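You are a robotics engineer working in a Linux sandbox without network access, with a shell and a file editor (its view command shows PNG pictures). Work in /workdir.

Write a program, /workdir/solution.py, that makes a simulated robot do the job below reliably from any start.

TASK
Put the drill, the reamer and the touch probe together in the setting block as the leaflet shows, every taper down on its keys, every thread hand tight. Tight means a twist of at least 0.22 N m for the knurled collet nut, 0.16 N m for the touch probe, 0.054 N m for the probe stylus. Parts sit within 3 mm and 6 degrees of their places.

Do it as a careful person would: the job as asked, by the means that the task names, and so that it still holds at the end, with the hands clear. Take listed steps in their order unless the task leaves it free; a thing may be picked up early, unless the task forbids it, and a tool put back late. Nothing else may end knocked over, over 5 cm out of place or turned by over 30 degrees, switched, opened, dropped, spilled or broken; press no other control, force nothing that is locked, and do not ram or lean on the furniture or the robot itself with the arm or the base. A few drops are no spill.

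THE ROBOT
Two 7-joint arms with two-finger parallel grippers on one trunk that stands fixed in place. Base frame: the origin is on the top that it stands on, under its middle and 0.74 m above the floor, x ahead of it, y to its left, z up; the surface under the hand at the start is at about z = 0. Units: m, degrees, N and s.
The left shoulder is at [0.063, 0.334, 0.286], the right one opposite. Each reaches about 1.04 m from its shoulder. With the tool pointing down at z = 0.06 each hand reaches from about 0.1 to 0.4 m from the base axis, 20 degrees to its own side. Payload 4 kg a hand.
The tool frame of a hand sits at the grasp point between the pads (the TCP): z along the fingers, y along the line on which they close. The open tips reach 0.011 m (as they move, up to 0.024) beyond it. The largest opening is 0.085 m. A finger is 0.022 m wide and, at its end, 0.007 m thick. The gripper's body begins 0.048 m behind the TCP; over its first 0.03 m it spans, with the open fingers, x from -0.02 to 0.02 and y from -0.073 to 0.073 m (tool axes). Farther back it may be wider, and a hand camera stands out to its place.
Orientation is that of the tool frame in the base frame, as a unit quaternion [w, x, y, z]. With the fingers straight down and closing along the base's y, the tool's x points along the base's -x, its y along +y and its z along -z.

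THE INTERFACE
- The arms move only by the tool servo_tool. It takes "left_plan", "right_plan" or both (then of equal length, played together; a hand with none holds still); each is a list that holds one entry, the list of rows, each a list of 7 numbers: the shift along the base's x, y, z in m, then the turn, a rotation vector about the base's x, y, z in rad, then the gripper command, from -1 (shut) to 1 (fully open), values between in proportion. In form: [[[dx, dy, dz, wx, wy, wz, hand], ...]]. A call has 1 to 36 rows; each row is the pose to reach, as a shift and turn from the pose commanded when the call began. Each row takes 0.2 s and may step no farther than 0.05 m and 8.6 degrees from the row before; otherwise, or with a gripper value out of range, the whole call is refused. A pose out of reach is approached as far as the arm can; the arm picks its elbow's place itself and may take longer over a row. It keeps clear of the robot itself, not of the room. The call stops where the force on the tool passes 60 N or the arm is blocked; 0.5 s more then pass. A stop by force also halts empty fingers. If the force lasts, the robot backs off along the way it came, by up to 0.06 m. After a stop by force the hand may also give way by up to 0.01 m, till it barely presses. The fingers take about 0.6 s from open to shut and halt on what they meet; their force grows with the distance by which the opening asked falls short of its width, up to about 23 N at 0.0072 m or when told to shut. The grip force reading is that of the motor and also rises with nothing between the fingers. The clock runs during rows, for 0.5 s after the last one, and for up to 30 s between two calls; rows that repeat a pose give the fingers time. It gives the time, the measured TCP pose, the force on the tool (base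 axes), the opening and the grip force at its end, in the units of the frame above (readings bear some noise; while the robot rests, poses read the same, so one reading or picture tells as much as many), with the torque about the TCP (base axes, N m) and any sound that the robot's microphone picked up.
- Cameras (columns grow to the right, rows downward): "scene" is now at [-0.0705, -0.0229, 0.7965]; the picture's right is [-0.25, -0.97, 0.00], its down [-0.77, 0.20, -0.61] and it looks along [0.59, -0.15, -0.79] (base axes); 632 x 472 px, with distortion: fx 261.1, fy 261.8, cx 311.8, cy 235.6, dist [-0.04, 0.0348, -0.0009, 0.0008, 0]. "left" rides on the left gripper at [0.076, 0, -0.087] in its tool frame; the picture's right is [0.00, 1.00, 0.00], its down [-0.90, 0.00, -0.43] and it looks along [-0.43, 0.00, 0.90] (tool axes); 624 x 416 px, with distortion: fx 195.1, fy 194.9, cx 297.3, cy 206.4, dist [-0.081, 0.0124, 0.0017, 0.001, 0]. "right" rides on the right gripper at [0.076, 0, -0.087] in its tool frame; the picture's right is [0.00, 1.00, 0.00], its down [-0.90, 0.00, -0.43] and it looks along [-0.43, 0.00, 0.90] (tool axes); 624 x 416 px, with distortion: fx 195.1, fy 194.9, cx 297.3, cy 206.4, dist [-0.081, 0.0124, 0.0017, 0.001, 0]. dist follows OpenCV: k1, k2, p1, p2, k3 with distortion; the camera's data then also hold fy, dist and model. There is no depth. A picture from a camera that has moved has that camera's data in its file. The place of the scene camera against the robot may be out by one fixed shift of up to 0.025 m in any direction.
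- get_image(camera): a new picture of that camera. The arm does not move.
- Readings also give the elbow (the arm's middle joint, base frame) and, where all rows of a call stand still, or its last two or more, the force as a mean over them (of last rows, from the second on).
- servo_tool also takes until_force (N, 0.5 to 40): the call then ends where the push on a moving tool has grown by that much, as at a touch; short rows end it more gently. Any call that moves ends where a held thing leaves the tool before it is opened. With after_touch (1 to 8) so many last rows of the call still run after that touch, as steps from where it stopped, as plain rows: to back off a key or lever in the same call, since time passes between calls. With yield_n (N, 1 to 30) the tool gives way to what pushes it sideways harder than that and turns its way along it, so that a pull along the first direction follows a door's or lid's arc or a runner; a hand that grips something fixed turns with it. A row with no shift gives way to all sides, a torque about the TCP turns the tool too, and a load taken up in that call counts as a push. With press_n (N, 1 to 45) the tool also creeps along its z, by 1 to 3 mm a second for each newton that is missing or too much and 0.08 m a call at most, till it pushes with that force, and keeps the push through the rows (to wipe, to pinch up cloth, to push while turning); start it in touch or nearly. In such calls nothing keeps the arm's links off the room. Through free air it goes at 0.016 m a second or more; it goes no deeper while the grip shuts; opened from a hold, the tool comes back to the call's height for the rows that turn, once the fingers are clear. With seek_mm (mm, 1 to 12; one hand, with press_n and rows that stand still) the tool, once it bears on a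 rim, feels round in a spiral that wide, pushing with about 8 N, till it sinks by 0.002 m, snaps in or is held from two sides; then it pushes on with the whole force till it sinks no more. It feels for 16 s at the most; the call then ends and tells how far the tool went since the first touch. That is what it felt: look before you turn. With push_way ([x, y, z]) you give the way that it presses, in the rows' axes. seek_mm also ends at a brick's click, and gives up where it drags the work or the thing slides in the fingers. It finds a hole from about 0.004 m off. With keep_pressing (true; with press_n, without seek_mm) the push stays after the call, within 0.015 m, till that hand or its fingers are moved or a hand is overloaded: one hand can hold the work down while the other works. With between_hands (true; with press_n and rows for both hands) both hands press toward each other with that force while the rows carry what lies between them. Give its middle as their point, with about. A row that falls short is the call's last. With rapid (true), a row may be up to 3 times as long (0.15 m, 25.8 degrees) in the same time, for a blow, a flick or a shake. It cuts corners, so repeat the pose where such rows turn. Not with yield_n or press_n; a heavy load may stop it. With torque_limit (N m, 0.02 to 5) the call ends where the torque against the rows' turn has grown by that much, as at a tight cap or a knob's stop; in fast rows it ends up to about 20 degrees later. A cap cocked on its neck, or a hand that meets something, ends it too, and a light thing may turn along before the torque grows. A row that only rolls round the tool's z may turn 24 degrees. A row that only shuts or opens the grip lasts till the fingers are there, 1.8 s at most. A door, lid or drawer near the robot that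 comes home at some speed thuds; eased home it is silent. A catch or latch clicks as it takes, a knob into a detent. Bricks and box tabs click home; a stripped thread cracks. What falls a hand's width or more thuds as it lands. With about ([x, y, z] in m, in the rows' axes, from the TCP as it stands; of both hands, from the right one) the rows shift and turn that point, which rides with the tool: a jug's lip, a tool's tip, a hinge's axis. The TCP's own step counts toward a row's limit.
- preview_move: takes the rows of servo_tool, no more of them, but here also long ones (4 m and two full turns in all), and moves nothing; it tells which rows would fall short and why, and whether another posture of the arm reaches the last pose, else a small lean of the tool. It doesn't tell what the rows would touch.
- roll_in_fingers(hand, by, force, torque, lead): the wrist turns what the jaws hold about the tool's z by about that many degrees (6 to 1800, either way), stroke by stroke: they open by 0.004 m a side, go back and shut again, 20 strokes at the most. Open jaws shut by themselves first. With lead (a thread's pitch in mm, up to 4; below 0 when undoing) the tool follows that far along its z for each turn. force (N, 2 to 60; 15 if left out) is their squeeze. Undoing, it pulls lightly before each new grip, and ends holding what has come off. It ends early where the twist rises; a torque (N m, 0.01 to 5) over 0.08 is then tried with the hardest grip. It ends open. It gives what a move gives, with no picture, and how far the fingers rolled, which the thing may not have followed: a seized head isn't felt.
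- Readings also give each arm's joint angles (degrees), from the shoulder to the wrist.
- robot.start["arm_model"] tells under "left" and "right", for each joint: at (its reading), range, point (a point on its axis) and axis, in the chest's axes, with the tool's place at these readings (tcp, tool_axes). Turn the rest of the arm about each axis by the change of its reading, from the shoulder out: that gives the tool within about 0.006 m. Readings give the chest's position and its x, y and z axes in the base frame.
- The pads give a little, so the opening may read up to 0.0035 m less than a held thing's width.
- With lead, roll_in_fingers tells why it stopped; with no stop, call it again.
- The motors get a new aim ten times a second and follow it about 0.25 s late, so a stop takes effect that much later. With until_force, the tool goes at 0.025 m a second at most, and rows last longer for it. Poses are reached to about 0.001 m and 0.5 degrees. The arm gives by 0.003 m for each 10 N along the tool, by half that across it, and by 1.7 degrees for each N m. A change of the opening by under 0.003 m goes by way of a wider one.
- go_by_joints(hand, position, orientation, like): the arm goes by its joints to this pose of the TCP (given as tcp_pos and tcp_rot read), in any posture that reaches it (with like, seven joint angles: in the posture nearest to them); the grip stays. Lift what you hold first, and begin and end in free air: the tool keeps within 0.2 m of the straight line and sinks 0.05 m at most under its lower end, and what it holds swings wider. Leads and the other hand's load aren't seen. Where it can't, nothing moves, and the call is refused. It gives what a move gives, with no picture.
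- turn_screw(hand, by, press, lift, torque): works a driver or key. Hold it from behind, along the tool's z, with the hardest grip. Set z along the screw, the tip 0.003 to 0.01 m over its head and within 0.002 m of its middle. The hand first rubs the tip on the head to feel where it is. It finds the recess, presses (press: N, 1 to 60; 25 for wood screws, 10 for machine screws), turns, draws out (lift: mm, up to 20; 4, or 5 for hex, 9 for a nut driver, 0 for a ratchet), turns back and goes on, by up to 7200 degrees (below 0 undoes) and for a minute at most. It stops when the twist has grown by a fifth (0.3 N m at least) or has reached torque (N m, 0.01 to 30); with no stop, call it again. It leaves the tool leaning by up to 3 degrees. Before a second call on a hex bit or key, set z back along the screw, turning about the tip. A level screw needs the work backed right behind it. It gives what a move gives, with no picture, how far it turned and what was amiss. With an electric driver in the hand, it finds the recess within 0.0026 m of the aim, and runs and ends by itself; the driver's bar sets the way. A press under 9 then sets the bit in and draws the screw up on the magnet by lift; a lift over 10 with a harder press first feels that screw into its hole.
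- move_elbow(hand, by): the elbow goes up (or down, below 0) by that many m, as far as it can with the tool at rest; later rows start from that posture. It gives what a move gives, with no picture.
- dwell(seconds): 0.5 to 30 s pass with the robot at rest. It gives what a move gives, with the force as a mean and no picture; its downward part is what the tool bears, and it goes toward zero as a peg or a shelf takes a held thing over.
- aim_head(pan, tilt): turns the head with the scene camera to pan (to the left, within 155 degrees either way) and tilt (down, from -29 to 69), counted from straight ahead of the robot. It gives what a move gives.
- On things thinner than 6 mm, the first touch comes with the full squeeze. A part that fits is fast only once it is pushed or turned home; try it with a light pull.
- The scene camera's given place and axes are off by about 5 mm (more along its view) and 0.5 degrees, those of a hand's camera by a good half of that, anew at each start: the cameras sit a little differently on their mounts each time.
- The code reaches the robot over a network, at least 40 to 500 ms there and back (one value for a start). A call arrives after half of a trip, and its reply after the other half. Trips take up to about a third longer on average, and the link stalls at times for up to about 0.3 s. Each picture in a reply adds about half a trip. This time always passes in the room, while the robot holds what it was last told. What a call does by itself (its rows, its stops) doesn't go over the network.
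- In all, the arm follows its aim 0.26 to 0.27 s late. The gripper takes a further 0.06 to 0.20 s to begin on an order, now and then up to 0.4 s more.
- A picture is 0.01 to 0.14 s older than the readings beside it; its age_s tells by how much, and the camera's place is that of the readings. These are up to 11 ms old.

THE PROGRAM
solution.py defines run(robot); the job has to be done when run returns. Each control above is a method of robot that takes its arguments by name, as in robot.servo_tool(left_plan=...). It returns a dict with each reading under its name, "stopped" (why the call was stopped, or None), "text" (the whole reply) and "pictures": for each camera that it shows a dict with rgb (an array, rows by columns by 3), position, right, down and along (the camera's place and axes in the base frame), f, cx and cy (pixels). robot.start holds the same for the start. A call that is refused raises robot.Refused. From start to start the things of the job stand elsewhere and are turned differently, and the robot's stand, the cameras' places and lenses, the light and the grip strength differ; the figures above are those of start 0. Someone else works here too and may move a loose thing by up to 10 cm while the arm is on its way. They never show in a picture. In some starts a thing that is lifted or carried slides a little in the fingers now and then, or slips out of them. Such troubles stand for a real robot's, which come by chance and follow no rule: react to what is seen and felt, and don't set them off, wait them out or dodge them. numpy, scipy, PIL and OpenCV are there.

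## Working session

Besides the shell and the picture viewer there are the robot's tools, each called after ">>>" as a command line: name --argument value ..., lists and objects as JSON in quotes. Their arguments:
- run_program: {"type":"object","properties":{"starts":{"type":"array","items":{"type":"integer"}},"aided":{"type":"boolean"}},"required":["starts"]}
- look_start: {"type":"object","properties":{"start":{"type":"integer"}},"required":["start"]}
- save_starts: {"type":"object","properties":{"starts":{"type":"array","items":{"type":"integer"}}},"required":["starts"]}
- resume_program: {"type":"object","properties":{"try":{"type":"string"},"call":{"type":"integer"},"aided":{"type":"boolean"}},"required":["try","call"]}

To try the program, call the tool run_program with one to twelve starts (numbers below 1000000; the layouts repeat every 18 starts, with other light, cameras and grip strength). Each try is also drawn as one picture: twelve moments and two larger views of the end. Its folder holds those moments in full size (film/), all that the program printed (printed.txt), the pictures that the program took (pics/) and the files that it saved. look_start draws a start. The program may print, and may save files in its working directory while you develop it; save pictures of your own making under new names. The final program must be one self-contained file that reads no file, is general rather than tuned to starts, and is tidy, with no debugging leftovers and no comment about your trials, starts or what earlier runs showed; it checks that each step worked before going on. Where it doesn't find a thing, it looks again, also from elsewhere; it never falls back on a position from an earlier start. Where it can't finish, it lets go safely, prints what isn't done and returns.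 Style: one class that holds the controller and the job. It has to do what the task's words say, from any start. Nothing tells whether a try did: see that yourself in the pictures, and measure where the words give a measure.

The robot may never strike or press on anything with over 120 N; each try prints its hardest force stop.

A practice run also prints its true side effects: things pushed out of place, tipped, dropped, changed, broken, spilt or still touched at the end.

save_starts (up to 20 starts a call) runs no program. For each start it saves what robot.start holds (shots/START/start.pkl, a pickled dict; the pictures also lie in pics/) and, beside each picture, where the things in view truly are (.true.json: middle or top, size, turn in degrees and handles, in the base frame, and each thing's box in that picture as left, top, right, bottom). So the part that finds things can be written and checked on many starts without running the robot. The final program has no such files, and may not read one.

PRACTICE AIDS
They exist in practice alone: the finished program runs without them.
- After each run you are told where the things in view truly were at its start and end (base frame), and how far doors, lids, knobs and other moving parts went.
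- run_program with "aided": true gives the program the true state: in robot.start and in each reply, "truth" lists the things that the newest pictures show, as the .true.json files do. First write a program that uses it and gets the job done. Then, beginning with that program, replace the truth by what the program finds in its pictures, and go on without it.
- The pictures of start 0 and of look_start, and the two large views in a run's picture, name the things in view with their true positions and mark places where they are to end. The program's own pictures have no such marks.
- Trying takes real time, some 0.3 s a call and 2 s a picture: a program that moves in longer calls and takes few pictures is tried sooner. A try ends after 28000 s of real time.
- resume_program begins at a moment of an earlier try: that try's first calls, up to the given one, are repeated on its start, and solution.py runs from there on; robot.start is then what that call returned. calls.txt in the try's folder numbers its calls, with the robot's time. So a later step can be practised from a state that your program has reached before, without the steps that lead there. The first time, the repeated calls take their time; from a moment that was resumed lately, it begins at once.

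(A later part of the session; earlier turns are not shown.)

```bash
cd /workdir/dev && cat g_job.py
```

```text
    # ------------------------------------------------------------ planning how to hold a part

    def plan_pick(self, hand, part, grip, move=LIFT * UP, spin_room=0):
        """The best way for a hand to come to a part with a grip, and to move it or else to twist it."""
        pos, rot = tool_poses(grip, part.pos, part.axis)
        others = self.things([part])
        shut = placed(hand_spheres(grip.width), pos, rot)
        keep = ((shut[..., 2] - shut[..., 3]).min(-1) > 0.0008) & (clearance(shut, others) > 0.0003)
        pos, rot, best = pos[keep], rot[keep], None
        for margin, price in ((0.02, 0), (0.012, 0.8), (0.007, 2)) if keep.any() else ():
            opening = grip.width + margin
            gap = clearance(placed(hand_spheres(opening), pos, rot), others)
            costs = price + 2 * ramp(gap, 0.01, 0) + 8 * np.abs(rot[:, 2, 1])
            chains = []
            for p, r in zip(pos, rot):
                way = [p - back * r[:, 2] for back in (HOVER, 0.04, 0.025, 0.012, 0)]
                turns = [turn(UP, -angle) @ r for angle in range(20, spin_room + 1, 20)]
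                way += [p] * len(turns) or [p + share * move for share in (0.12, 0.3, 0.5, 0.75, 1)]
                chains.append((np.array(way), np.array([r] * (len(way) - len(turns)) + turns)))
            found = self.choose(hand, chains, costs, others, 0.0005, opening=opening, load=np.zeros((0, 4)), alone=True)
            if found and (best is None or found.cost < best.cost):
                best = Thing(**vars(found), part=part, hand=hand, grip=grip, opening=opening, rot=rot[found.index], move=move)
            if best and gap[best.index] > 0.008:
                break
        return best

    def plan_put(self, hand, part, grip, targets, start=None):
        """The best way to bring a part to one of some targets (position, axis, rise over it) and to draw back."""
        chains, goals = [], []
        for target in targets:
            for p, r in zip(*tool_poses(grip, *target[:2], 15 if len(targets) < 3 else 45)):
                way = [p + rise * UP for rise in np.linspace(target[2], 0, 5)] + [p - back * r[:, 2] for back in (0.03, HOVER)]
                chains.append((np.array(way), np.array([r] * 7)))
                goals.append((target, r))
        best = self.choose(hand, chains, [3 * abs(r[2, 1]) for _, r in goals], self.things([part]),
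                           -0.0005 if self.held[hand] else 0.001, start, opening=grip.width + RELEASE, load=np.zeros((0, 4)), alone=True)
        return best and Thing(**vars(best), target=goals[best.index][0], rot=goals[best.index][1])

    def plan(self, part, targets, hold, hands, move=LIFT * UP):
        """The best hand, grip and way to make a move with a part and to take it on to one of some targets, or None."""
        best = None
        for grip, hand in product(grips_of(part.kind), hands):
            price = grip.cost + 1.2 * (hand != self.active)
            if grip.hold > hold or (best and price + 0.5 + best.total / 5 > best.total):
                continue
            pick = self.plan_pick(hand, part, grip, move)
            if pick and not (best and price + pick.cost > best.total):
                put = self.plan_put(hand, part, grip, targets, pick.last) if targets else Thing(cost=0)
                if put and not (best and price + pick.cost + put.cost > best.total):
                    best = Thing(**vars(pick), total=price + pick.cost + put.cost, targets=targets)
        return best

    def seat_target(self, kind, socket):
        seat = SEATS[kind]
        return [(self.socket(socket, seat.entered - 0.003), UP, seat.clear - seat.entered + 0.025)]

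    def free_targets(self, part, rise):
        """Poses for a part on a clear piece of the bench near the block, with its axis rising at an angle."""
        grid = ground_grid(self.work, self.places["block"][1], 0.45, 0.27, 0.03).reshape(-1, 3)
        gap = clearance(np.c_[grid + 0.01 * UP, np.zeros(len(grid))][:, None], self.things() + self.trunk + self.feet(0.15), 0.11)
        spots = peaks(grid, 8 * gap - norm(grid - self.work) + self.random.uniform(0, 0.1, len(grid)) - 9 * (gap < 0.075), 0.08, 4)
        axes = turn(UP, self.random.uniform(0, 60) + np.arange(0, 360, 60 if abs(rise) < 90 else 360)) @ turn(Y, -rise) @ X
        return [(spot + (sags(part.kind, axis).max() + 0.002) * UP - middle_of(part.kind) * axis, axis, LIFT)
                for spot in spots for axis in axes]

    def plan_seat(self, part, socket, hands=HANDS):
        """A way to take a part straight to its socket."""
        return self.plan(part, self.seat_target(part.kind, socket), FIRM, hands)

    def plan_aside(self, part, hands=HANDS):
        """A way to set a part down where it is easier to get at: on its foot if it can stand, else on its side."""
        for rise in (90, 0)[90 not in RESTS[part.kind]:]:
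            plan = self.plan(part, self.free_targets(part, rise), WEAK, hands)
            if plan:
                return plan
        return None

    def plan_pull(self, part, hands=HANDS):
        """A way to pull a part along the bench, out of a place where it cannot be lifted."""
        moves = np.array([length * heading(angle) for length in (0.04, 0.07, 0.1) for angle in range(0, 360, 10)])
        body = part_spheres(part.kind, part.pos + 0.002 * UP, part.axis)
        way = placed(body, np.linspace(0 * moves, moves, 12), np.eye(3))
        gap = clearance(way, self.things([part]) + self.trunk + self.walls + self.feet(0.06), 0.07)
        gain = 30 * (gap[-1] - gap[0]) + 0.5 * np.abs(unit(moves) @ part.axis) - 9 * (gap.min(0) < min(gap[0, 0], 0) - 0.002)
        for move in peaks(moves[gain > 0], gain[gain > 0], 0.029, 5):
            plan = self.plan(part, [], SLIGHT, hands, move)
            if plan:
                return plan
        return None

    def plan_room(self, part):
        """A way to move another part, if that is what keeps the hand from this one."""
        others = [other for other in self.loose() if other is not part and self.shape(other) == other.kind]
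        for other in sorted(others, key=lambda other: norm(other.pos - part.pos))[:3]:
            pos, other.pos = other.pos, None
            helps = self.plan(part, [], WEAK, HANDS)
            other.pos = pos
            for planner in (self.plan_aside, self.plan_pull) if helps else ():
                plan = planner(other)
                if plan:
                    return plan, partial(planner, other)
        return None, None

    # ------------------------------------------------------------ handling a part

    def approach(self, hand, pos, rot, back, **options):
        """Comes to a pose from the side of back in shortening steps, which leaves the joints' friction little effect."""
        for left in (0.012, 0.005, 0):
            reply = self.line(hand, pos + left * back, rot, rest=int(left < 0.01), **options)
            if reply["stopped"]:
                return norm(self.pose(hand)[0] - pos)
        return 0

    def carry_pose(self, hand):
        pos, rot = self.pose(hand)
        grip = self.held[hand].grip
        return pos + rot @ grip.pos, rot @ grip.axis

    def holds_well(self, hand):
        return abs(self.gap(hand) - self.held[hand].grip.width + 0.0005) < 0.0035

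    def check_hold(self, hand):
        if self.gap(hand) < 0.0015:
            raise Setback(f"the {self.held[hand].kind} has slipped out")

    def fumble(self, hand, why):
        """Lets go of what is not the part as it was seen, and counts that part as missing."""
        part = self.held[hand]
        self.release(hand)
        self.give_up(part)
        raise Setback(f"the {part.kind} {why}")

    def take(self, plan, views=()):
        """Goes over a part, makes sure that it is still there, and grips it."""
        part, hand, grip = plan.part, plan.hand, plan.grip
        self.use(hand)
        self.fingers(hand, plan.opening)
        self.travel(hand, plan.first)
        if views:
            view = self.snap(hand)
            pos, axis, score = self.refit(part, [*views, view])
            fresh = judge(self.shape(part), [view], pos, axis, 0.01)
            print("   hover", round(score, 2), round(fresh, 2), round(in_sight(self.shape(part), view, pos, axis), 2), (pos - part.pos) * 1000, self.miss(part, pos, axis))  # DEBUG
            if norm(pos - part.pos) > 0.004 or (fresh < 0.4 * score and in_sight(self.shape(part), view, pos, axis) > 0.3):
                raise Setback(f"the {part.kind} has moved")
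            part.pos, part.axis = pos, axis
            self.tell_ends(part, [*views, view])
            if part.axis @ axis < 0:
                raise Setback(f"the {part.kind} lies the other way round")
        rot = swing(plan.rot @ grip.axis, part.axis) @ plan.rot
        if self.approach(hand, part.pos - rot @ grip.pos, rot, -rot[:, 2], until_force=8) > 0.003:
            raise Setback(f"the hand met something on its way to the {part.kind}")
        self.fingers(hand, 0)
        pos, rot = self.pose(hand)
        point, axis = (part.pos + grip.height * part.axis - pos) @ rot * (1, 0, 1), unit(part.axis @ rot * (1, 0, 1))
        part.grip, part.askew = Thing(**{**vars(grip), "pos": point - grip.height * axis, "axis": axis}), False
        self.held[hand] = part
        if not self.holds_well(hand):
            self.fumble(hand, "is not between the fingers")
        self.inspect_grip(hand)  # DEBUG

    def lift(self, hand):
        if self.shift(hand, 0.03 * UP, step=0.005, until_force=25)["stopped"] and self.gap(hand) > 0.0015:
            self.fumble(hand, "is stuck")
        self.unseat(self.held[hand])
        self.check_hold(hand)
        self.unhindered(hand, self.shift(hand, (LIFT - 0.03) * UP, step=0.015))

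    def pull(self, hand, move):
        self.shift(hand, 0.002 * UP)
        self.shift(hand, move, step=0.004, until_force=10)
        self.shift(hand, -0.002 * UP)
        self.release(hand)

    def bring(self, hand, targets):
        """Carries the held part over the best of some targets; returns that target and the tool's axes there."""
        part = self.held[hand]
        put = self.plan_put(hand, part, part.grip, targets)
        if put is None:
            part.askew = True
            raise Setback(f"the {part.kind} cannot be brought to its place as it is held")
        self.travel(hand, put.first)
        self.inspect_grip(hand)  # DEBUG
        return put.target, swing(put.rot @ part.grip.axis, put.target[1]) @ put.rot

    def release(self, hand):
        """Lets go of the part where it is and draws the hand back."""
        part = self.held[hand]
        part.pos, part.axis = self.carry_pose(hand)
        if part.socket is not None:
            part.pos, part.axis = self.socket(part.socket, part.pos[2]), UP
        elif abs(part.axis[2]) > 0.985:
            part.axis = np.sign(part.axis[2]) * UP
        self.fingers(hand, max(part.grip.width, self.gap(hand)) + RELEASE)
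        self.held[hand] = None
        self.shift(hand, -self.pose(hand)[1][:, 2] * (HOVER if part.grip.tilt else LIFT), step=0.015)

    def set_down(self, hand, targets=None):
        """Puts the held part on a clear piece of the bench."""
        part = self.held[hand]
        for rise in (90, 0, 25, -25, 50, -50, 70, -90)[90 not in RESTS[part.kind]:] if targets is None else ():
            targets = self.free_targets(part, rise)
            if self.plan_put(hand, part, part.grip, targets):
                break
        (pos, _, _), rot = self.bring(hand, targets)
        pos = pos - rot @ part.grip.pos
        if not self.line(hand, pos + 0.015 * UP, rot, until_force=3)["stopped"]:
            self.line(hand, pos - 0.006 * UP, rot, step=0.002, until_force=3)
        self.check_hold(hand)
        self.release(hand)

    def press(self, hand):
        self.play(hand, [(np.zeros(3), np.zeros(3))] * 8, press_n=7, push_way=[0, 0, -1])

    def foot_height(self, hand):
        self.check_hold(hand)
        print("   foot", self.carry_pose(hand)[0] - self.socket(self.held[hand].aim, 0))  # DEBUG
        return self.carry_pose(hand)[0][2]

    def sound(self, hand, place, rot, level):
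        """Lowers the held part from a level over a place till it sinks no more; returns its height there."""
        part = self.held[hand]
        seat, base = SEATS[part.kind], place - rot @ part.grip.pos
        touched = self.approach(hand, base + level * UP, rot, UP, until_force=5)
        if not touched and level > seat.home + 0.05:
            touched = self.line(hand, base + (seat.home + 0.03) * UP, rot, step=0.005, rest=1, until_force=5)["stopped"]
        if not touched:
            self.line(hand, base + (seat.home - 0.003) * UP, rot, step=0.0025, until_force=4)
        height, before = self.foot_height(hand), np.inf
        while min(seat.entered, seat.home + 0.008) < height < before - 0.005:
            self.press(hand)
            height, before = self.foot_height(hand), height
        return height

    def insert(self, hand, socket):
        """Puts the held part into or onto its place; where it meets the rim, it feels for the place round about."""
        part = self.held[hand]
        part.aim = socket  # DEBUG
        seat = SEATS[part.kind]
        rot = self.bring(hand, self.seat_target(part.kind, socket))[1]
        level, rims, limit = seat.clear, [], seat.entered - 0.002 * (part.grip.tilt > 0)
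        for offset in seat.play * PECKS @ (np.cross(rot[:, 1], UP), rot[:, 1]):
            height = self.sound(hand, self.socket(socket, 0) + offset, rot, level)
            if height < limit:
                part.socket = socket
                return
            if height < seat.rim + 0.009:
                rims.append(height)
                limit = max(rims) - seat.rim + seat.entered
            level = min(height, seat.clear + 0.006) + 0.004
            self.shift(hand, (level + 0.012 - height) * UP, step=0.008)
        part.askew = True
        self.shift(hand, max(0, seat.clear + 0.02 - self.foot_height(hand)) * UP, step=0.01)
        raise Setback(f"the {part.kind} does not go in")

    def fasten(self, hand):
        """Turns a holder till it drops over its keys and they stop it, turns a thread tight, or presses a part home."""
        part = self.held[hand]
        part.tries += 1
        if part.kind in HOLDERS:
            reply = self.shift(hand, np.zeros(3), -np.radians(180) * UP, press_n=6, torque_limit=0.15)
            part.tight = "torque" in (reply["stopped"] or "")
        elif part.kind in THREADS:
            pitch, torque = THREADS[part.kind]
            for _ in range(2):
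                reply = self.call("roll_in_fingers", hand=hand, by=900, lead=pitch, torque=torque)
                self.opening[hand] = self.gap(hand)
                part.rolled += reply["fingers rolled"]
                part.tight = "torque asked" in (reply["stopped"] or "")
                if reply["stopped"]:
                    break
        else:
            self.press(hand)
            part.tight = True

    def unscrew(self, hand):
        pitch, torque = THREADS[self.held[hand].kind]
        for _ in range(2):
            if self.call("roll_in_fingers", hand=hand, by=-900, lead=-pitch, torque=1.5 * torque)["stopped"]:
                break
        self.fingers(hand, 0)

    # ------------------------------------------------------------ the job

    def pick_up(self, plan, replan):
        """Looks at a part closely, plans anew and grips it; returns the plan, or None if things have changed."""
        self.use(plan.hand)
        views = self.observe(plan.hand, plan.part)
        plan = views and (replan([plan.hand]) or replan())
        if plan:
            print("   plan", plan.part.kind, plan.hand, plan.grip.tilt, plan.grip.height, round(plan.grip.cost, 1), round(plan.opening, 3), round(plan.total, 1), replan.func.__name__)  # DEBUG
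            self.take(plan, views)
        return plan or None

    def move_aside(self, plan, replan):
        plan = self.pick_up(plan, replan)
        if plan and plan.targets:
            self.lift(plan.hand)
            self.set_down(plan.hand, plan.targets)
        elif plan:
            self.pull(plan.hand, plan.move)

    def fetch(self, items):
        """Lifts a part for one of some empty places; where none can be taken as it lies, it makes one easier to get at."""
        for part in self.parts:
            if part.pos is None:
                self.hunt(part, [socket for kind, socket in items if kind == part.kind])
                if part.socket is not None:
                    return
        choices = [(part, socket) for kind, socket in items for part in self.loose() if part.kind == kind]
        if not choices:
            raise Setback(f"the {items[0][0]} was not found")
        for kind, socket in items:
            plans = [plan for part, place in choices if place == socket and (plan := self.plan_seat(part, socket))]
            if plans:
                plan = min(plans, key=lambda plan: plan.total)
                plan = self.pick_up(plan, partial(self.plan_seat, plan.part, socket))
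                if plan:
                    self.lift(plan.hand)
                return
        parts = [part for part in self.loose() if any(part is choice for choice, _ in choices)]
        for planner, part in product((self.plan_aside, self.plan_pull), parts):
            plan = planner(part)
            if plan:
                return self.move_aside(plan, partial(planner, part))
        for part in parts:
            plan, replan = self.plan_room(part)
            if plan:
                return self.move_aside(plan, replan)
        for part in parts:
            self.letdowns.append((part.kind, part.pos))
            self.observe(self.active, part)
        raise Setback(f"the {parts[0].kind} cannot be gripped where it is")

    def deliver(self, hand, items):
        """Puts the held part in an empty place of its kind, or back on the bench if it is not held well for that."""
        part = self.held[hand]
        self.check_hold(hand)
        sockets = [socket for kind, socket in items if kind == part.kind and part.grip.hold == FIRM
                   and self.plan_put(hand, part, part.grip, self.seat_target(kind, socket))]
        if not sockets or part.askew or not self.holds_well(hand):
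            return self.set_down(hand)
        self.insert(hand, sockets[0])
        if part.grip.tilt == 0:
            self.fasten(hand)
        self.release(hand)

    def regrip(self, part):
        """Grips a part on its socket from above."""
        grip = next(grip for grip in grips_of(part.kind) if grip.tilt == 0)
        for hand in (self.active, OTHER[self.active]):
            plan = self.plan_pick(hand, part, grip, spin_room=180 if part.kind in HOLDERS else 20)
            if plan:
                return self.take(plan)
        raise Setback(f"the {part.kind} cannot be reached on its socket")

    def finish(self, part):
        """Measures a part on its socket; if it is not home and tight, fastens it further or takes it out again."""
        seat = SEATS[part.kind]
        self.measure(self.active, part)
        if part.pos is None:
            return
        home = part.pos[2] < seat.home + 0.003 and (part.kind not in THREADS or part.rolled > 700)
        part.done = home and part.tight
        if part.done:
            return
        jammed = part.tries > 2 or (part.tight and part.kind in THREADS)
        self.regrip(part)
        if part.pos[2] < seat.entered + 0.001 and not jammed:
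            self.fasten(self.active)
            self.release(self.active)
        else:
            if part.rolled:
                self.unscrew(self.active)
            self.lift(self.active)

    def advance(self, step):
        """Does what is next for a step of the leaflet."""
        placed_parts = [part for part in self.parts if (part.kind, part.socket) in step]
        empty = [item for item in step if item not in [(part.kind, part.socket) for part in placed_parts]]
        unfinished = [part for part in placed_parts if not part.done]
        if self.held[self.active]:
            self.deliver(self.active, empty)
        elif unfinished:
            self.finish(unfinished[0])
        else:
            self.fetch(empty)

    def recover(self):
        """After a setback: sees what the hand still holds, and gets it clear of the things round it."""
        hand = self.active
        part, (pos, rot) = self.held[hand], self.pose(hand)
        if part and part.socket is not None:
            self.release(hand)
        elif part and self.shift(hand, np.zeros(3), rest=1)[hand + "_opening"] < 0.0015:
            self.held[hand] = None
            self.lose(part, pos)
        if self.room(hand, self.joints(hand), self.things()) < 0.012:
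            self.shift(hand, 0.05 * (UP if self.held[hand] else -rot[:, 2]), step=0.01, until_force=15)

    def persist(self, action, finished, passes):
        """Repeats an action till its end is reached, through setbacks; returns what stands in the way, or None."""
        trouble, end = None, self.state["t"] + PATIENCE
        for _ in range(passes):
            if self.state["t"] > end:
                break
            try:
                print("==", self.state["t"], sum(p.done for p in self.parts))  # DEBUG
                if trouble:
                    self.recover()
                trouble = None
                action()
                if finished():
                    return None
            except (Setback, self.robot.Refused, ValueError) as setback:
                trouble = setback
                print("SETBACK", setback, "" if type(setback) is Setback else traceback.format_exc())  # DEBUG
        return trouble or "it does not come right"

    def open_items(self, step):
        return [item for item in step if item not in [(part.kind, part.socket) for part in self.parts if part.done]]

    def withdraw(self):
        """Sets down what the hand still holds and raises both arms."""
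        self.recover()
        if self.held[self.active]:
            self.set_down(self.active)
        for hand in (self.active, OTHER[self.active]) if "block" in self.places else ():
            self.park(hand)

    def work_through(self):
        """Does the steps of the leaflet in their order, gets the hands clear and tells how it went."""
        trouble = self.persist(self.explore, self.loose, 3)
        for step in STEPS:
            if not trouble:
                trouble = self.persist(partial(self.advance, step), lambda: not self.open_items(step), 14 + 10 * len(step))
        stuck = self.persist(self.withdraw, lambda: True, 4)
        if trouble:
            left = [f"{kind} on socket {socket + 1}" for step in STEPS for kind, socket in self.open_items(step)]
            print(f"Not done ({trouble}): {', '.join(left)}.")
        else:
            print("All parts are seated and the threads are tight.")
        if stuck:
            print(f"The hands are not clear ({stuck}).")
```

```bash
cd /workdir/dev && cat f_sight.py
```

```text
    def use(self, hand):
        """Makes room for one hand to work."""
        self.park(OTHER[hand])
        self.active = hand

    # ------------------------------------------------------------ taking pictures

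    def view_of(self, camera, picture):
        view = make_view(picture)
        view.camera = camera
        mount(view, self.mounts[camera])
        robot = self.trunk[:3]
        for hand in HANDS:
            solids = self.arm_solids(hand)
            robot = robot + (solids[:3] + gripper_solids(*self.pose(hand), self.gap(hand)) if hand == camera else solids)
        view.hidden = cover(view, robot)
        paint(view, self.work, self.things(["unknown"]))
        return view

    def snap(self, camera):
        return self.view_of(camera, self.call("get_image", camera=camera)["pictures"][camera])

    def look(self, hand, point, distance, slant, others=(), without=()):
        """Takes a picture of a point, at a slant and from another side than other views; a list of it, or empty."""
        rot = np.array([turn(UP, azimuth) @ turn(Y, tilt) @ DOWN @ turn(UP, roll) for tilt in (0, 20, 35, 50)
                        for azimuth in range(0, 360, 30) for roll in ((0, 90, 180, 270) if tilt else (0,))])
        rays = rot @ unit(np.array([-0.15, 0, 1]))
        beams = point - rays[:, None] * np.linspace(0.02, distance, 16)[:, None]
        gap = clearance(np.pad(beams, ((0, 0), (0, 0), (0, 1))), self.things(without) + self.trunk)
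        cost = 5 * ramp(gap, 0.02, 0) + np.abs(angle_between(rays, -UP) - slant) / 15
        cost += self.random.uniform(0, 0.3, len(cost))
        for view in others:
            cost += 3 * ramp(angle_between(rays, point - view.eye), 50, 10) + (1 + rot[:, :, 1] @ view.axes[0]) / 2
        for far in (distance, 1.5 * distance):
            chains = [(p[None], r[None]) for p, r in zip(point - far * rays - rot @ CAMERA, rot)]
            best = self.choose(hand, chains, cost, self.things(), 0.015)
            if best:
                self.travel(hand, best.first)
                return [self.snap(hand)]
        return []

    def survey(self, hand, grid, need, count, height):
        """Takes the pictures from a height that show most of the places in need of it; lessens that need."""
        views = []
        spots = ground_grid(self.work, self.places["block"][1], 0.6, 0.4, 0.1).reshape(-1, 3) + height * UP
        spots[:, :2] += self.random.uniform(-0.03, 0.03, 2)
        rot = np.array([turn(UP, yaw) @ DOWN for yaw in range(0, 360, 45)] * len(spots))
        eyes = np.repeat(spots, 8, 0)
        local = np.einsum("nij,nmi->nmj", rot, grid - eyes[:, None])
        ahead, aside = -local[..., 0] / local[..., 2], np.abs(local[..., 1]) / local[..., 2]
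        shown = ramp(ahead, -0.36, -0.25) * ramp(ahead, 0.65, 0.5) * ramp(aside, 1.35, 0.7)
        taken = np.zeros(len(eyes))
        for _ in range(count):
            gain = shown @ need
            cost = taken - 8 * gain / max(gain.max(), 1e-6)
            some = np.argsort(cost)[:400]
            chains = [(p[None], r[None]) for p, r in zip(eyes[some] - rot[some] @ CAMERA, rot[some])]
            best = self.choose(hand, chains, cost[some], self.things(), 0.012)
            if best is None:
                break
            self.travel(hand, best.first)
            views.append(self.snap(hand))
            index = some[best.index]
            clear = np.float32((1 - views[-1].hidden) * (1 - cover(views[-1], self.screens(["unknown"]), 0)))
            need *= 1 - 0.6 * shown[index] * seen_at(views[-1], clear, grid + 0.02 * UP)
            taken += 3 * ramp(norm(eyes - eyes[index]), 0.2, 0)
        return views

    # ------------------------------------------------------------ the block and the things round it

    def put(self, name, values):
        """Notes where a fixture stands."""
        pos, rot = at_height(values, 0), spin(UP, values[2])
        self.places[name] = pos, rot
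        self.fixtures[name] = fixture_solids(name, pos, rot)
        if name == "block":
            self.work = pos
            self.walls = [box(pos + (WALL + 0.485) * rot[:, 1], rot, (3, 0.5, 3))]

    def place(self, name):
        pos, rot = self.places[name]
        return np.array([pos[0], pos[1], np.arctan2(rot[1, 0], rot[0, 0])])

    def socket(self, index, height):
        return self.work + SOCKETS[index] * self.places["block"][1][:, 0] + height * UP

    def spot(self, views, colour, height, reach):
        """Places on the bench, and which of them are within a reach of where a colour shows at a height."""
        grid = ground_grid(self.work, np.eye(3), 0.8, 0.8, 0.004)
        seen = np.max([seen_at(view, colour_map(view, colour), grid + height * UP) for view in views], 0)
        return grid[::3, ::3], ndimage.maximum_filter(seen, int(reach / 0.002) | 1)[::3, ::3] > 0.4

    def find_block(self, views):
        """Looks for the block anywhere; its back is where the pegboard shows."""
        unmask(views, [])
        grid, keys = self.spot(views, ORANGE, 0.084, 0.11)
        plate = self.spot(views, TEAL, 0.012, 0.024)[1]
        values, score = max((find_fixture("block", [view], grid[keys & plate], np.radians(np.arange(0, 180, 7.5)))
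                             for view in views), key=lambda fit: fit[1])
        print("block", score)  # DEBUG
        if score < 0.3:
            return False
        pos, rot = at_height(values, 0), spin(UP, values[2])
        wall = ground_grid(pos + 0.25 * UP, rot[:, [0, 2]], 0.5, 0.12, 0.04)
        sides = [sum(seen_at(view, colour_map(view, TEAL), wall + side * WALL * rot[:, 1]).mean() for view in views)
                 for side in (1, -1)]
        if max(sides) < 0.1 + 2 * min(sides):
            return False
        self.put("block", values + (0, 0, np.pi * np.argmax(sides)))
        return True

    def find_fixtures(self, views, reach=None, lead=-1.0):
        """Finds the carrier, the leaflet and the board: anywhere, or near where they were if they fit better by a lead."""
        for name, turns in (("carrier", 90), ("leaflet", 45), ("board", 90)):
            unmask(views, [s for other in self.places if other != name for s in self.fixtures[other][1:]])
            pos, rot = self.places["block"]
            grid, yaw = ground_grid(pos, rot, 0.65, 0.36, 0.018), self.place("block")[2]
            if reach is not None and name in self.places:
                grid, yaw, turns = ground_grid(*self.places[name], reach, reach, 0.018), self.place(name)[2], 30
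            values, score = find_fixture(name, views, grid.reshape(-1, 3), yaw + np.radians(np.arange(-turns, turns, 10)))
            print(name, values, score)  # DEBUG
            before = fixture_score(name, views, self.place(name)[None], 1)[0] if name in self.places else 0
            if score > max(0.42, before + lead):
                self.put(name, values)

    def calibrate(self, views):
        """Finds how the hand cameras really sit on their mounts, from where they show the sockets and the cups."""
        def landmarks(values):
            return [(kind, at_height(place, 0) + spin(UP, place[2]) @ offset)
                    for name, place in zip(names, values[12:].reshape(-1, 3)) for kind, offset in LANDMARKS[name]]

        def misses(values):
            points, out = landmarks(values), [values[:12] / np.tile(np.repeat([0.003, 0.005], 3), 2) * 0.3]
            for view, index, pixel in marks:
                mount(view, values[:12].reshape(2, 6)[HANDS.index(view.camera)])
                out.append(project(view, points[index][1])[0] - pixel)
            return np.concatenate(out + [(values[12:] - start[12:]) * 5])

        names = [name for name in LANDMARKS if name in self.places]
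        values = start = np.concatenate([self.mounts[hand] for hand in HANDS] + [self.place(name) for name in names])
        unmask(views, self.fixtures.get("leaflet", []))
        for spread, levels in ((0.004, (2, 1, 1, 0, 0, 0, 0)), (0.0015, (1, 0, 0, 0, 0, 0))):
            marks = []
            for view, (index, (kind, top)) in product(views, enumerate(landmarks(values))):
                foot, distance = at_height(top, 0), norm(view.eye - top)
                if distance < 0.5 and in_sight(kind, view, foot, UP) > 0.85:
                    foot = fit_part(kind, [view], foot, UP, shifts((X, Y), spread), levels)[0]
                    if judge(kind, [view], foot, UP, 0.01) > 0.12:
                        marks.append((view, index, project(view, at_height(foot, top[2]))[0]))
            values = least_squares(misses, values, loss="soft_l1", f_scale=0.4, x_scale=0.003).x
            print("calibration", len(marks), np.sqrt(np.mean(misses(values) ** 2)), values[:12] * 1000)  # DEBUG
            self.mounts.update(zip(HANDS, values[:12].reshape(2, 6)))
            for view in views:
                mount(view, self.mounts[view.camera])
        if len(marks) < 6:
            raise Setback("the sockets were not seen well enough")
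        for name, place in zip(names, values[12:].reshape(-1, 3)):
            self.put(name, place)

    def explore(self):
        """Finds the block and all things round it, and sets the cameras right."""
        views = [self.snap(camera) for camera in ("scene", *HANDS)]
        for pan in (0, -35, 35, -70, 70, None):
            if self.find_block(views):
                break
            if pan is None:
                raise Setback("the setting block was not found")
            self.call("aim_head", pan=pan, tilt=50)
            views.append(self.snap("scene"))
        pos, rot = self.places["block"]
        self.fixtures["unknown"] = [box(pos + 0.135 * UP, rot, (1.5, 1.5, 0.135))]
        for hand in HANDS:
            self.shift(hand, max(0, 0.33 - self.pose(hand)[0][2]) * UP)
        grid = ground_grid(pos, rot, 0.55, 0.34, 0.05).reshape(-1, 3)
        need = 1 + 2 * ramp(norm(grid - pos), 0.3, 0.1)
        views = [view for view in views if view.camera in HANDS]
        for hand in sorted(HANDS, key=lambda hand: norm(self.pose(hand)[0] - pos)):
            self.use(hand)
            for _ in range(3):
                if len(self.places) < 4:
                    views += self.survey(hand, grid, need, 2, 0.4)
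                    unmask(views, [])
                    near = ground_grid(pos, rot, 0.05, 0.04, 0.01).reshape(-1, 3)
                    self.put("block", find_fixture("block", views, near, self.place("block")[2:])[0])
                    self.find_fixtures(views)
            if "leaflet" in self.places:
                self.fixtures.pop("unknown", None)
                views += self.survey(hand, grid, need, 4, 0.29)
                close = self.look(hand, self.socket(1, 0.08), 0.19, 15, [], ["block"])
                views += close + self.look(hand, self.socket(1, 0.08), 0.19, 15, close, ["block"])
        self.fixtures.pop("unknown", None)
        self.calibrate(views)
        self.find_fixtures(views, 0.036)
        self.find_parts(views, self.work, 0.55, 0.33)

    # ------------------------------------------------------------ finding the parts

    def plates(self):
        return [self.fixtures[name][0] for name in self.places if name != "leaflet"]

    def ground(self, points):
        """The height of the bench or of the plate that lies on it."""
        height = np.zeros(np.shape(points)[:-1])
        for _, centre, rot, half in self.plates():
            height = np.maximum(height, 2 * half[2] * (np.abs((points - centre) @ rot) < half)[..., :2].all(-1))
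        return height

    def resting(self, kind, middles, axes):
        """The height of the middle of a part that rests on the bench or on the plates."""
        steps = section(kind)[0] - middle_of(kind)
        return (self.ground(middles[:, None] + steps[:, None] * axes[:, None]) + sags(kind, axes)).max(-1)

    def fit_loose(self, kind, views, pos, axis, levels):
        """Refines the pose of a part that stands or lies about; it most likely rests in one of its usual ways."""
        def unlikely(p, a):
            middles = p + middle_of(kind) * a
            air, over = middles[:, 2] - sags(kind, a).max(-1), middles[:, 2] - self.resting(kind, middles, a)
            lean = np.abs(np.degrees(np.arcsin(a[:, 2:])) - RESTS[kind]).min(-1)
            return 40 * np.maximum(-air, 0) + weight * (ramp(np.minimum(air, np.abs(over)), 0, 0.002) + ramp(lean, 1, 4))

        if upright(axis):
            return fit_part(kind, views, pos, axis, shifts((X, Y), 0.002), levels)
        weight = 0.03 if clearance(part_spheres(kind, pos, axis), self.fixed()) > 0.005 else 0.008
        return fit_part(kind, views, pos, axis, shifts((X, Y, UP), 0.002) + leans(across(axis), 0.05), levels, unlikely)

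    def screens(self, without=()):
        """What may hide a part: all that stands up from the bench."""
        plates = self.plates()
        return [solid for solid in self.things(without) if not any(solid is plate for plate in plates)]

    def focus(self, views, without=()):
        """Masks all that is known in the views, but for some parts."""
        unmask(views, self.screens(without), self.plates())

    def belief(self, kind, pos):
        """What the sight of a part counts for at a place; less each time it has come to nothing there or near by."""
        apart = np.array([norm(place - pos) for other, place in self.letdowns if other == kind])
        return 0.82 ** np.sum(apart < 0.025) * 0.93 ** np.sum(apart < 0.15)

    def rest_poses(self, kind, grid):
        """Groups of poses for a part at some places: one for each way it rests, and one where it leans on a plate."""
        for rises in [(rise,) for rise in RESTS[kind]] + [LEANS]:
            axes = np.concatenate([turn(UP, [0] if abs(rise) == 90 else np.arange(0, 360, 12)) @ turn(Y, -rise) @ X
                                   for rise in rises if abs(rise) < 50 or kind in SQUAT or rises != LEANS])
            axis, middles = np.tile(axes, (len(grid), 1)), np.repeat(grid, len(axes), 0)
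            if rises == LEANS:
                reach = 0.5 * np.ptp(section(kind)[0]) * unit(axis * (1, 1, 0))
                astride = self.ground(middles + reach) != self.ground(middles - reach)
                axis, middles = axis[astride], middles[astride]
                middles[:, 2] = sags(kind, axis).max(-1)
            else:
                middles[:, 2] = self.resting(kind, middles, axis)
            if len(axis):
                yield middles - middle_of(kind) * axis, axis

    def search(self, kind, views, middle, half_x, half_y):
        """The best poses for a kind of part that is loose in an area, as (score, position, axis)."""
        def polished(pos, axis, levels):
            pos, axis = self.fit_loose(kind, views, *((pos, axis) if upright(axis) else slide(kind, views, pos, axis)), levels)
            possible = has_room(kind, pos, axis, solids) and (upright(axis) or abs(axis[2]) < 0.992)
            return possible * judge(kind, views, pos, axis) * self.belief(kind, pos), pos, axis

        large = kind in HOLDERS
        solids, found = self.screens() + self.trunk[:1], []
        grid = ground_grid(at_height(middle, 0), self.places["block"][1], half_x, half_y, 0.008 if large else 0.005)
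        edges = bustle(views, grid + (self.ground(grid)[..., None] + HULLS[kind][:, 2].max()) * UP)
        grid = grid[(edges > 0.08) & (ndimage.maximum_filter(edges, 5) > 0.14)]
        grid = grid[clearance(np.c_[grid + 0.028 * UP, np.zeros(len(grid))][:, None], solids) > 0.002]
        grid = grid[(grid - self.work) @ self.places["block"][1][:, 1] < WALL]
        for pos, axis in self.rest_poses(kind, grid):
            scores = merit(part_sums(kind, views, pos, axis, 2 if large else 1, 48), 1, 0.4)
            found += [polished(row[:3], row[3:], (1, 1, 1, 0, 0))
                      for row in peaks(np.c_[pos, axis], scores, (0.02, 0.02, 1, 0.6, 0.6, 0.25), 5)]
        found.sort(key=lambda fit: -fit[0])
        found += [polished(*fit[1:], (1, 1, 1, 0, 0, 0, 0, 0, 0)) for fit in found[:5]]
        return sorted(found, key=lambda fit: -fit[0])

    def find_tools(self, views):
        """Looks for the missing tools in the holes of the board."""
        self.focus(views)
        pos, rot = self.places["board"]
        fits = []
        for part, y in product(self.parts, HOLES):
            if part.pos is None and part.kind in HOLE_FLOORS:
                start, shape = pos + y * rot[:, 1] + HOLE_FLOORS[part.kind] * UP, "sunk " + part.kind
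                fit = fit_part(shape, views, start, UP, shifts((X, Y), 0.002), (1, 1, 0, 0, 0, 0))[0]
                fits.append((judge(shape, views, fit, UP) * self.belief(part.kind, fit), part, fit))
        for score, part, fit in sorted(fits, key=lambda fit: -fit[0]):
            print("   hole", part.kind, round(score, 2), fit)  # DEBUG
            if part.pos is None and score > LEAST[part.kind] and has_room(part.kind, fit, UP, self.screens()):
                part.pos, part.axis = fit, UP

    def find_parts(self, views, middle, half_x, half_y):
        """Looks for the missing parts in an area."""
        if "board" in self.places:
            self.find_tools(views)
        for kind in RESTS:
            missing = [part for part in self.parts if part.kind == kind and part.pos is None]
            if missing:
                self.focus(views)
                for score, pos, axis in self.search(kind, views, middle, half_x, half_y):
                    if missing and score > LEAST[kind] and has_room(kind, pos, axis, self.screens()):
                        part = missing.pop()
                        part.pos, part.axis = pos, axis
                        print("   found", kind, round(score, 2), self.miss(part))  # DEBUG

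    def lose(self, part, last):
        part.pos, part.last = None, last
        self.unseat(part)

    def give_up(self, part):
        """Counts a part as missing where it seemed to be."""
        self.letdowns.append((part.kind, part.pos))
        self.lose(part, part.pos)

    def unseat(self, part):
        part.socket, part.tight, part.done, part.tries, part.rolled = None, False, False, 0, 0

    def loose(self):
        return [part for part in self.parts if part.pos is not None and part.socket is None]

    def sweep(self, middle, half_x, half_y, count, hands, height):
        """Surveys an area, checks the things that should be there and looks for the missing ones."""
        grid, views = ground_grid(at_height(middle, 0), self.places["block"][1], half_x, half_y, 0.05).reshape(-1, 3), []
        need = np.ones(len(grid))
        for hand in hands:
            self.use(hand)
            self.fingers(hand, FULL_OPENING)
            views += self.survey(hand, grid, need, count, height)
        if views:
            self.find_fixtures(views, 0.126, 0.25)
            self.review(views, self.loose())
            self.find_parts(views, middle, half_x, half_y)

    def hunt(self, part, sockets):
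        """Looks for a missing part: round where it last was, on some sockets, then all over the bench with both hands."""
        last, part.last = part.last, None
        if last is not None:
            self.sweep(last, 0.16, 0.16, 4, [self.active], 0.27)
        for half_x, half_y, count in ((0.55, 0.33, 6), (0.8, 0.45, 8)):
            for socket in sockets:
                if part.pos is None:
                    part.socket = socket
                    self.measure(self.active, part)
            if part.pos is None and sockets:
                self.sweep(self.work, half_x, half_y, count, [self.active, OTHER[self.active]], 0.3)
        part.last = None
        if part.pos is None and sockets:
            self.letdowns.clear()

    def shape(self, part):
        in_board = part.kind in HOLE_FLOORS and upright(part.axis) and part.pos is not None and part.pos[2] > 0.002
        return "sunk " + part.kind if in_board or part.socket is not None else part.kind

    def refit(self, part, views):
        """The pose of a loose part after some views, and its score there."""
        self.focus(views, [part])
        fit = self.fit_loose(self.shape(part), views, part.pos, part.axis, (1, 1, 1, 0, 0, 0, 0, 0, 0))
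        return *fit, judge(self.shape(part), views, *fit, 0.4)

    def tell_ends(self, part, views):
        """A drill or a reamer that lies about has much the same outline both ways round; its shank is the plain end."""
        if part.kind in CUTTERS and not upright(part.axis):
            self.focus(views, [part])
            ways = [(part.pos, part.axis), (part.pos + 2 * middle_of(part.kind) * part.axis, -part.axis)]
            print("   ends", [round(streakiness(part.kind, views, *way), 3) for way in ways])  # DEBUG
            part.pos, part.axis = min(ways, key=lambda way: streakiness(part.kind, views, *way))

    def review(self, views, parts):
        """Counts as missing the parts whose places the views show well, but without them."""
        for part in parts:
            self.focus(views, [part])
            if sum(in_sight(self.shape(part), view, part.pos, part.axis) for view in views if norm(view.eye - part.pos) < 0.4) > 1.4:
                score = self.refit(part, views)[2]
                print("   review", part.kind, round(score, 2))  # DEBUG
                if score < 0.7 * LEAST[part.kind]:
                    self.lose(part, part.pos)

    def observe(self, hand, part):
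        """Looks at a loose part from close by and notes its pose; it may have been moved or be lost by then."""
        middle, before = part.pos + middle_of(part.kind) * part.axis, part.axis
        distance, views = 0.19 if part.kind in HOLDERS else 0.17, []
        for _ in range(2):
            views += self.look(hand, middle, distance, 30 if part.kind in HOLE_FLOORS else 22, views, [part])
        if not views:
            self.give_up(part)
            raise Setback(f"the {hand} camera cannot get near the {part.kind}")
        self.review(views, [other for other in self.loose() if other is not part and norm(other.pos - middle) < 0.15])
        pos, axis, score = self.refit(part, views)
        if self.shape(part) == part.kind:
            self.lose(part, middle)
            self.focus(views)
            fits = [(judge(part.kind, views, pos, axis) * self.belief(part.kind, pos), pos, axis)]
            score, pos, axis = max(fits + self.search(part.kind, views, middle, 0.03, 0.03), key=lambda fit: fit[0])
        else:
            score *= self.belief(part.kind, pos)
        part.pos, part.axis = pos, axis
        self.tell_ends(part, views)
        print("   observed", part.kind, round(score, 2), self.miss(part))  # DEBUG
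        if score < LEAST[part.kind]:
            self.give_up(part)
        if any(other.pos is None for other in self.parts):
            self.find_parts(views, middle, 0.13, 0.13)
        there = part.pos is not None and norm(part.pos + middle_of(part.kind) * part.axis - middle) < 0.03
        return views if there and part.axis @ before > 0.7 else []

    def measure(self, hand, part):
        """Looks at a part on its socket and notes how high it stands there, or that it is missing."""
        seat, shape, views = SEATS[part.kind], self.shape(part), []
        stack = [other for other in self.parts if other.socket == part.socket]
        heights = np.arange(seat.home - 0.004, seat.entered + 0.02, 0.0005)
        poses = np.array([self.socket(part.socket, height) for height in heights])
        for _ in range(3):
            views += self.look(hand, poses[0] + (SUNK[part.kind] + 0.016) * UP, 0.16, 50, views, stack + ["block"])
            unmask(views, [])
            scores = merit(part_sums(shape, views, poses, np.tile(UP, (len(poses), 1)), 0, 240, (poses[0], UP)), 0.4, 0.25)
            best = np.argmax(scores)
            print("   measured", part.kind, round(scores[best], 2), round(heights[best], 4), self.miss(part, poses[best], UP))  # DEBUG
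            if len(views) > 1 and best > 2 and scores[best] * self.belief(part.kind, poses[best]) > 0.9 * LEAST[part.kind]:
                part.pos, part.axis = poses[best], UP
                return
        self.lose(part, poses[0])
```

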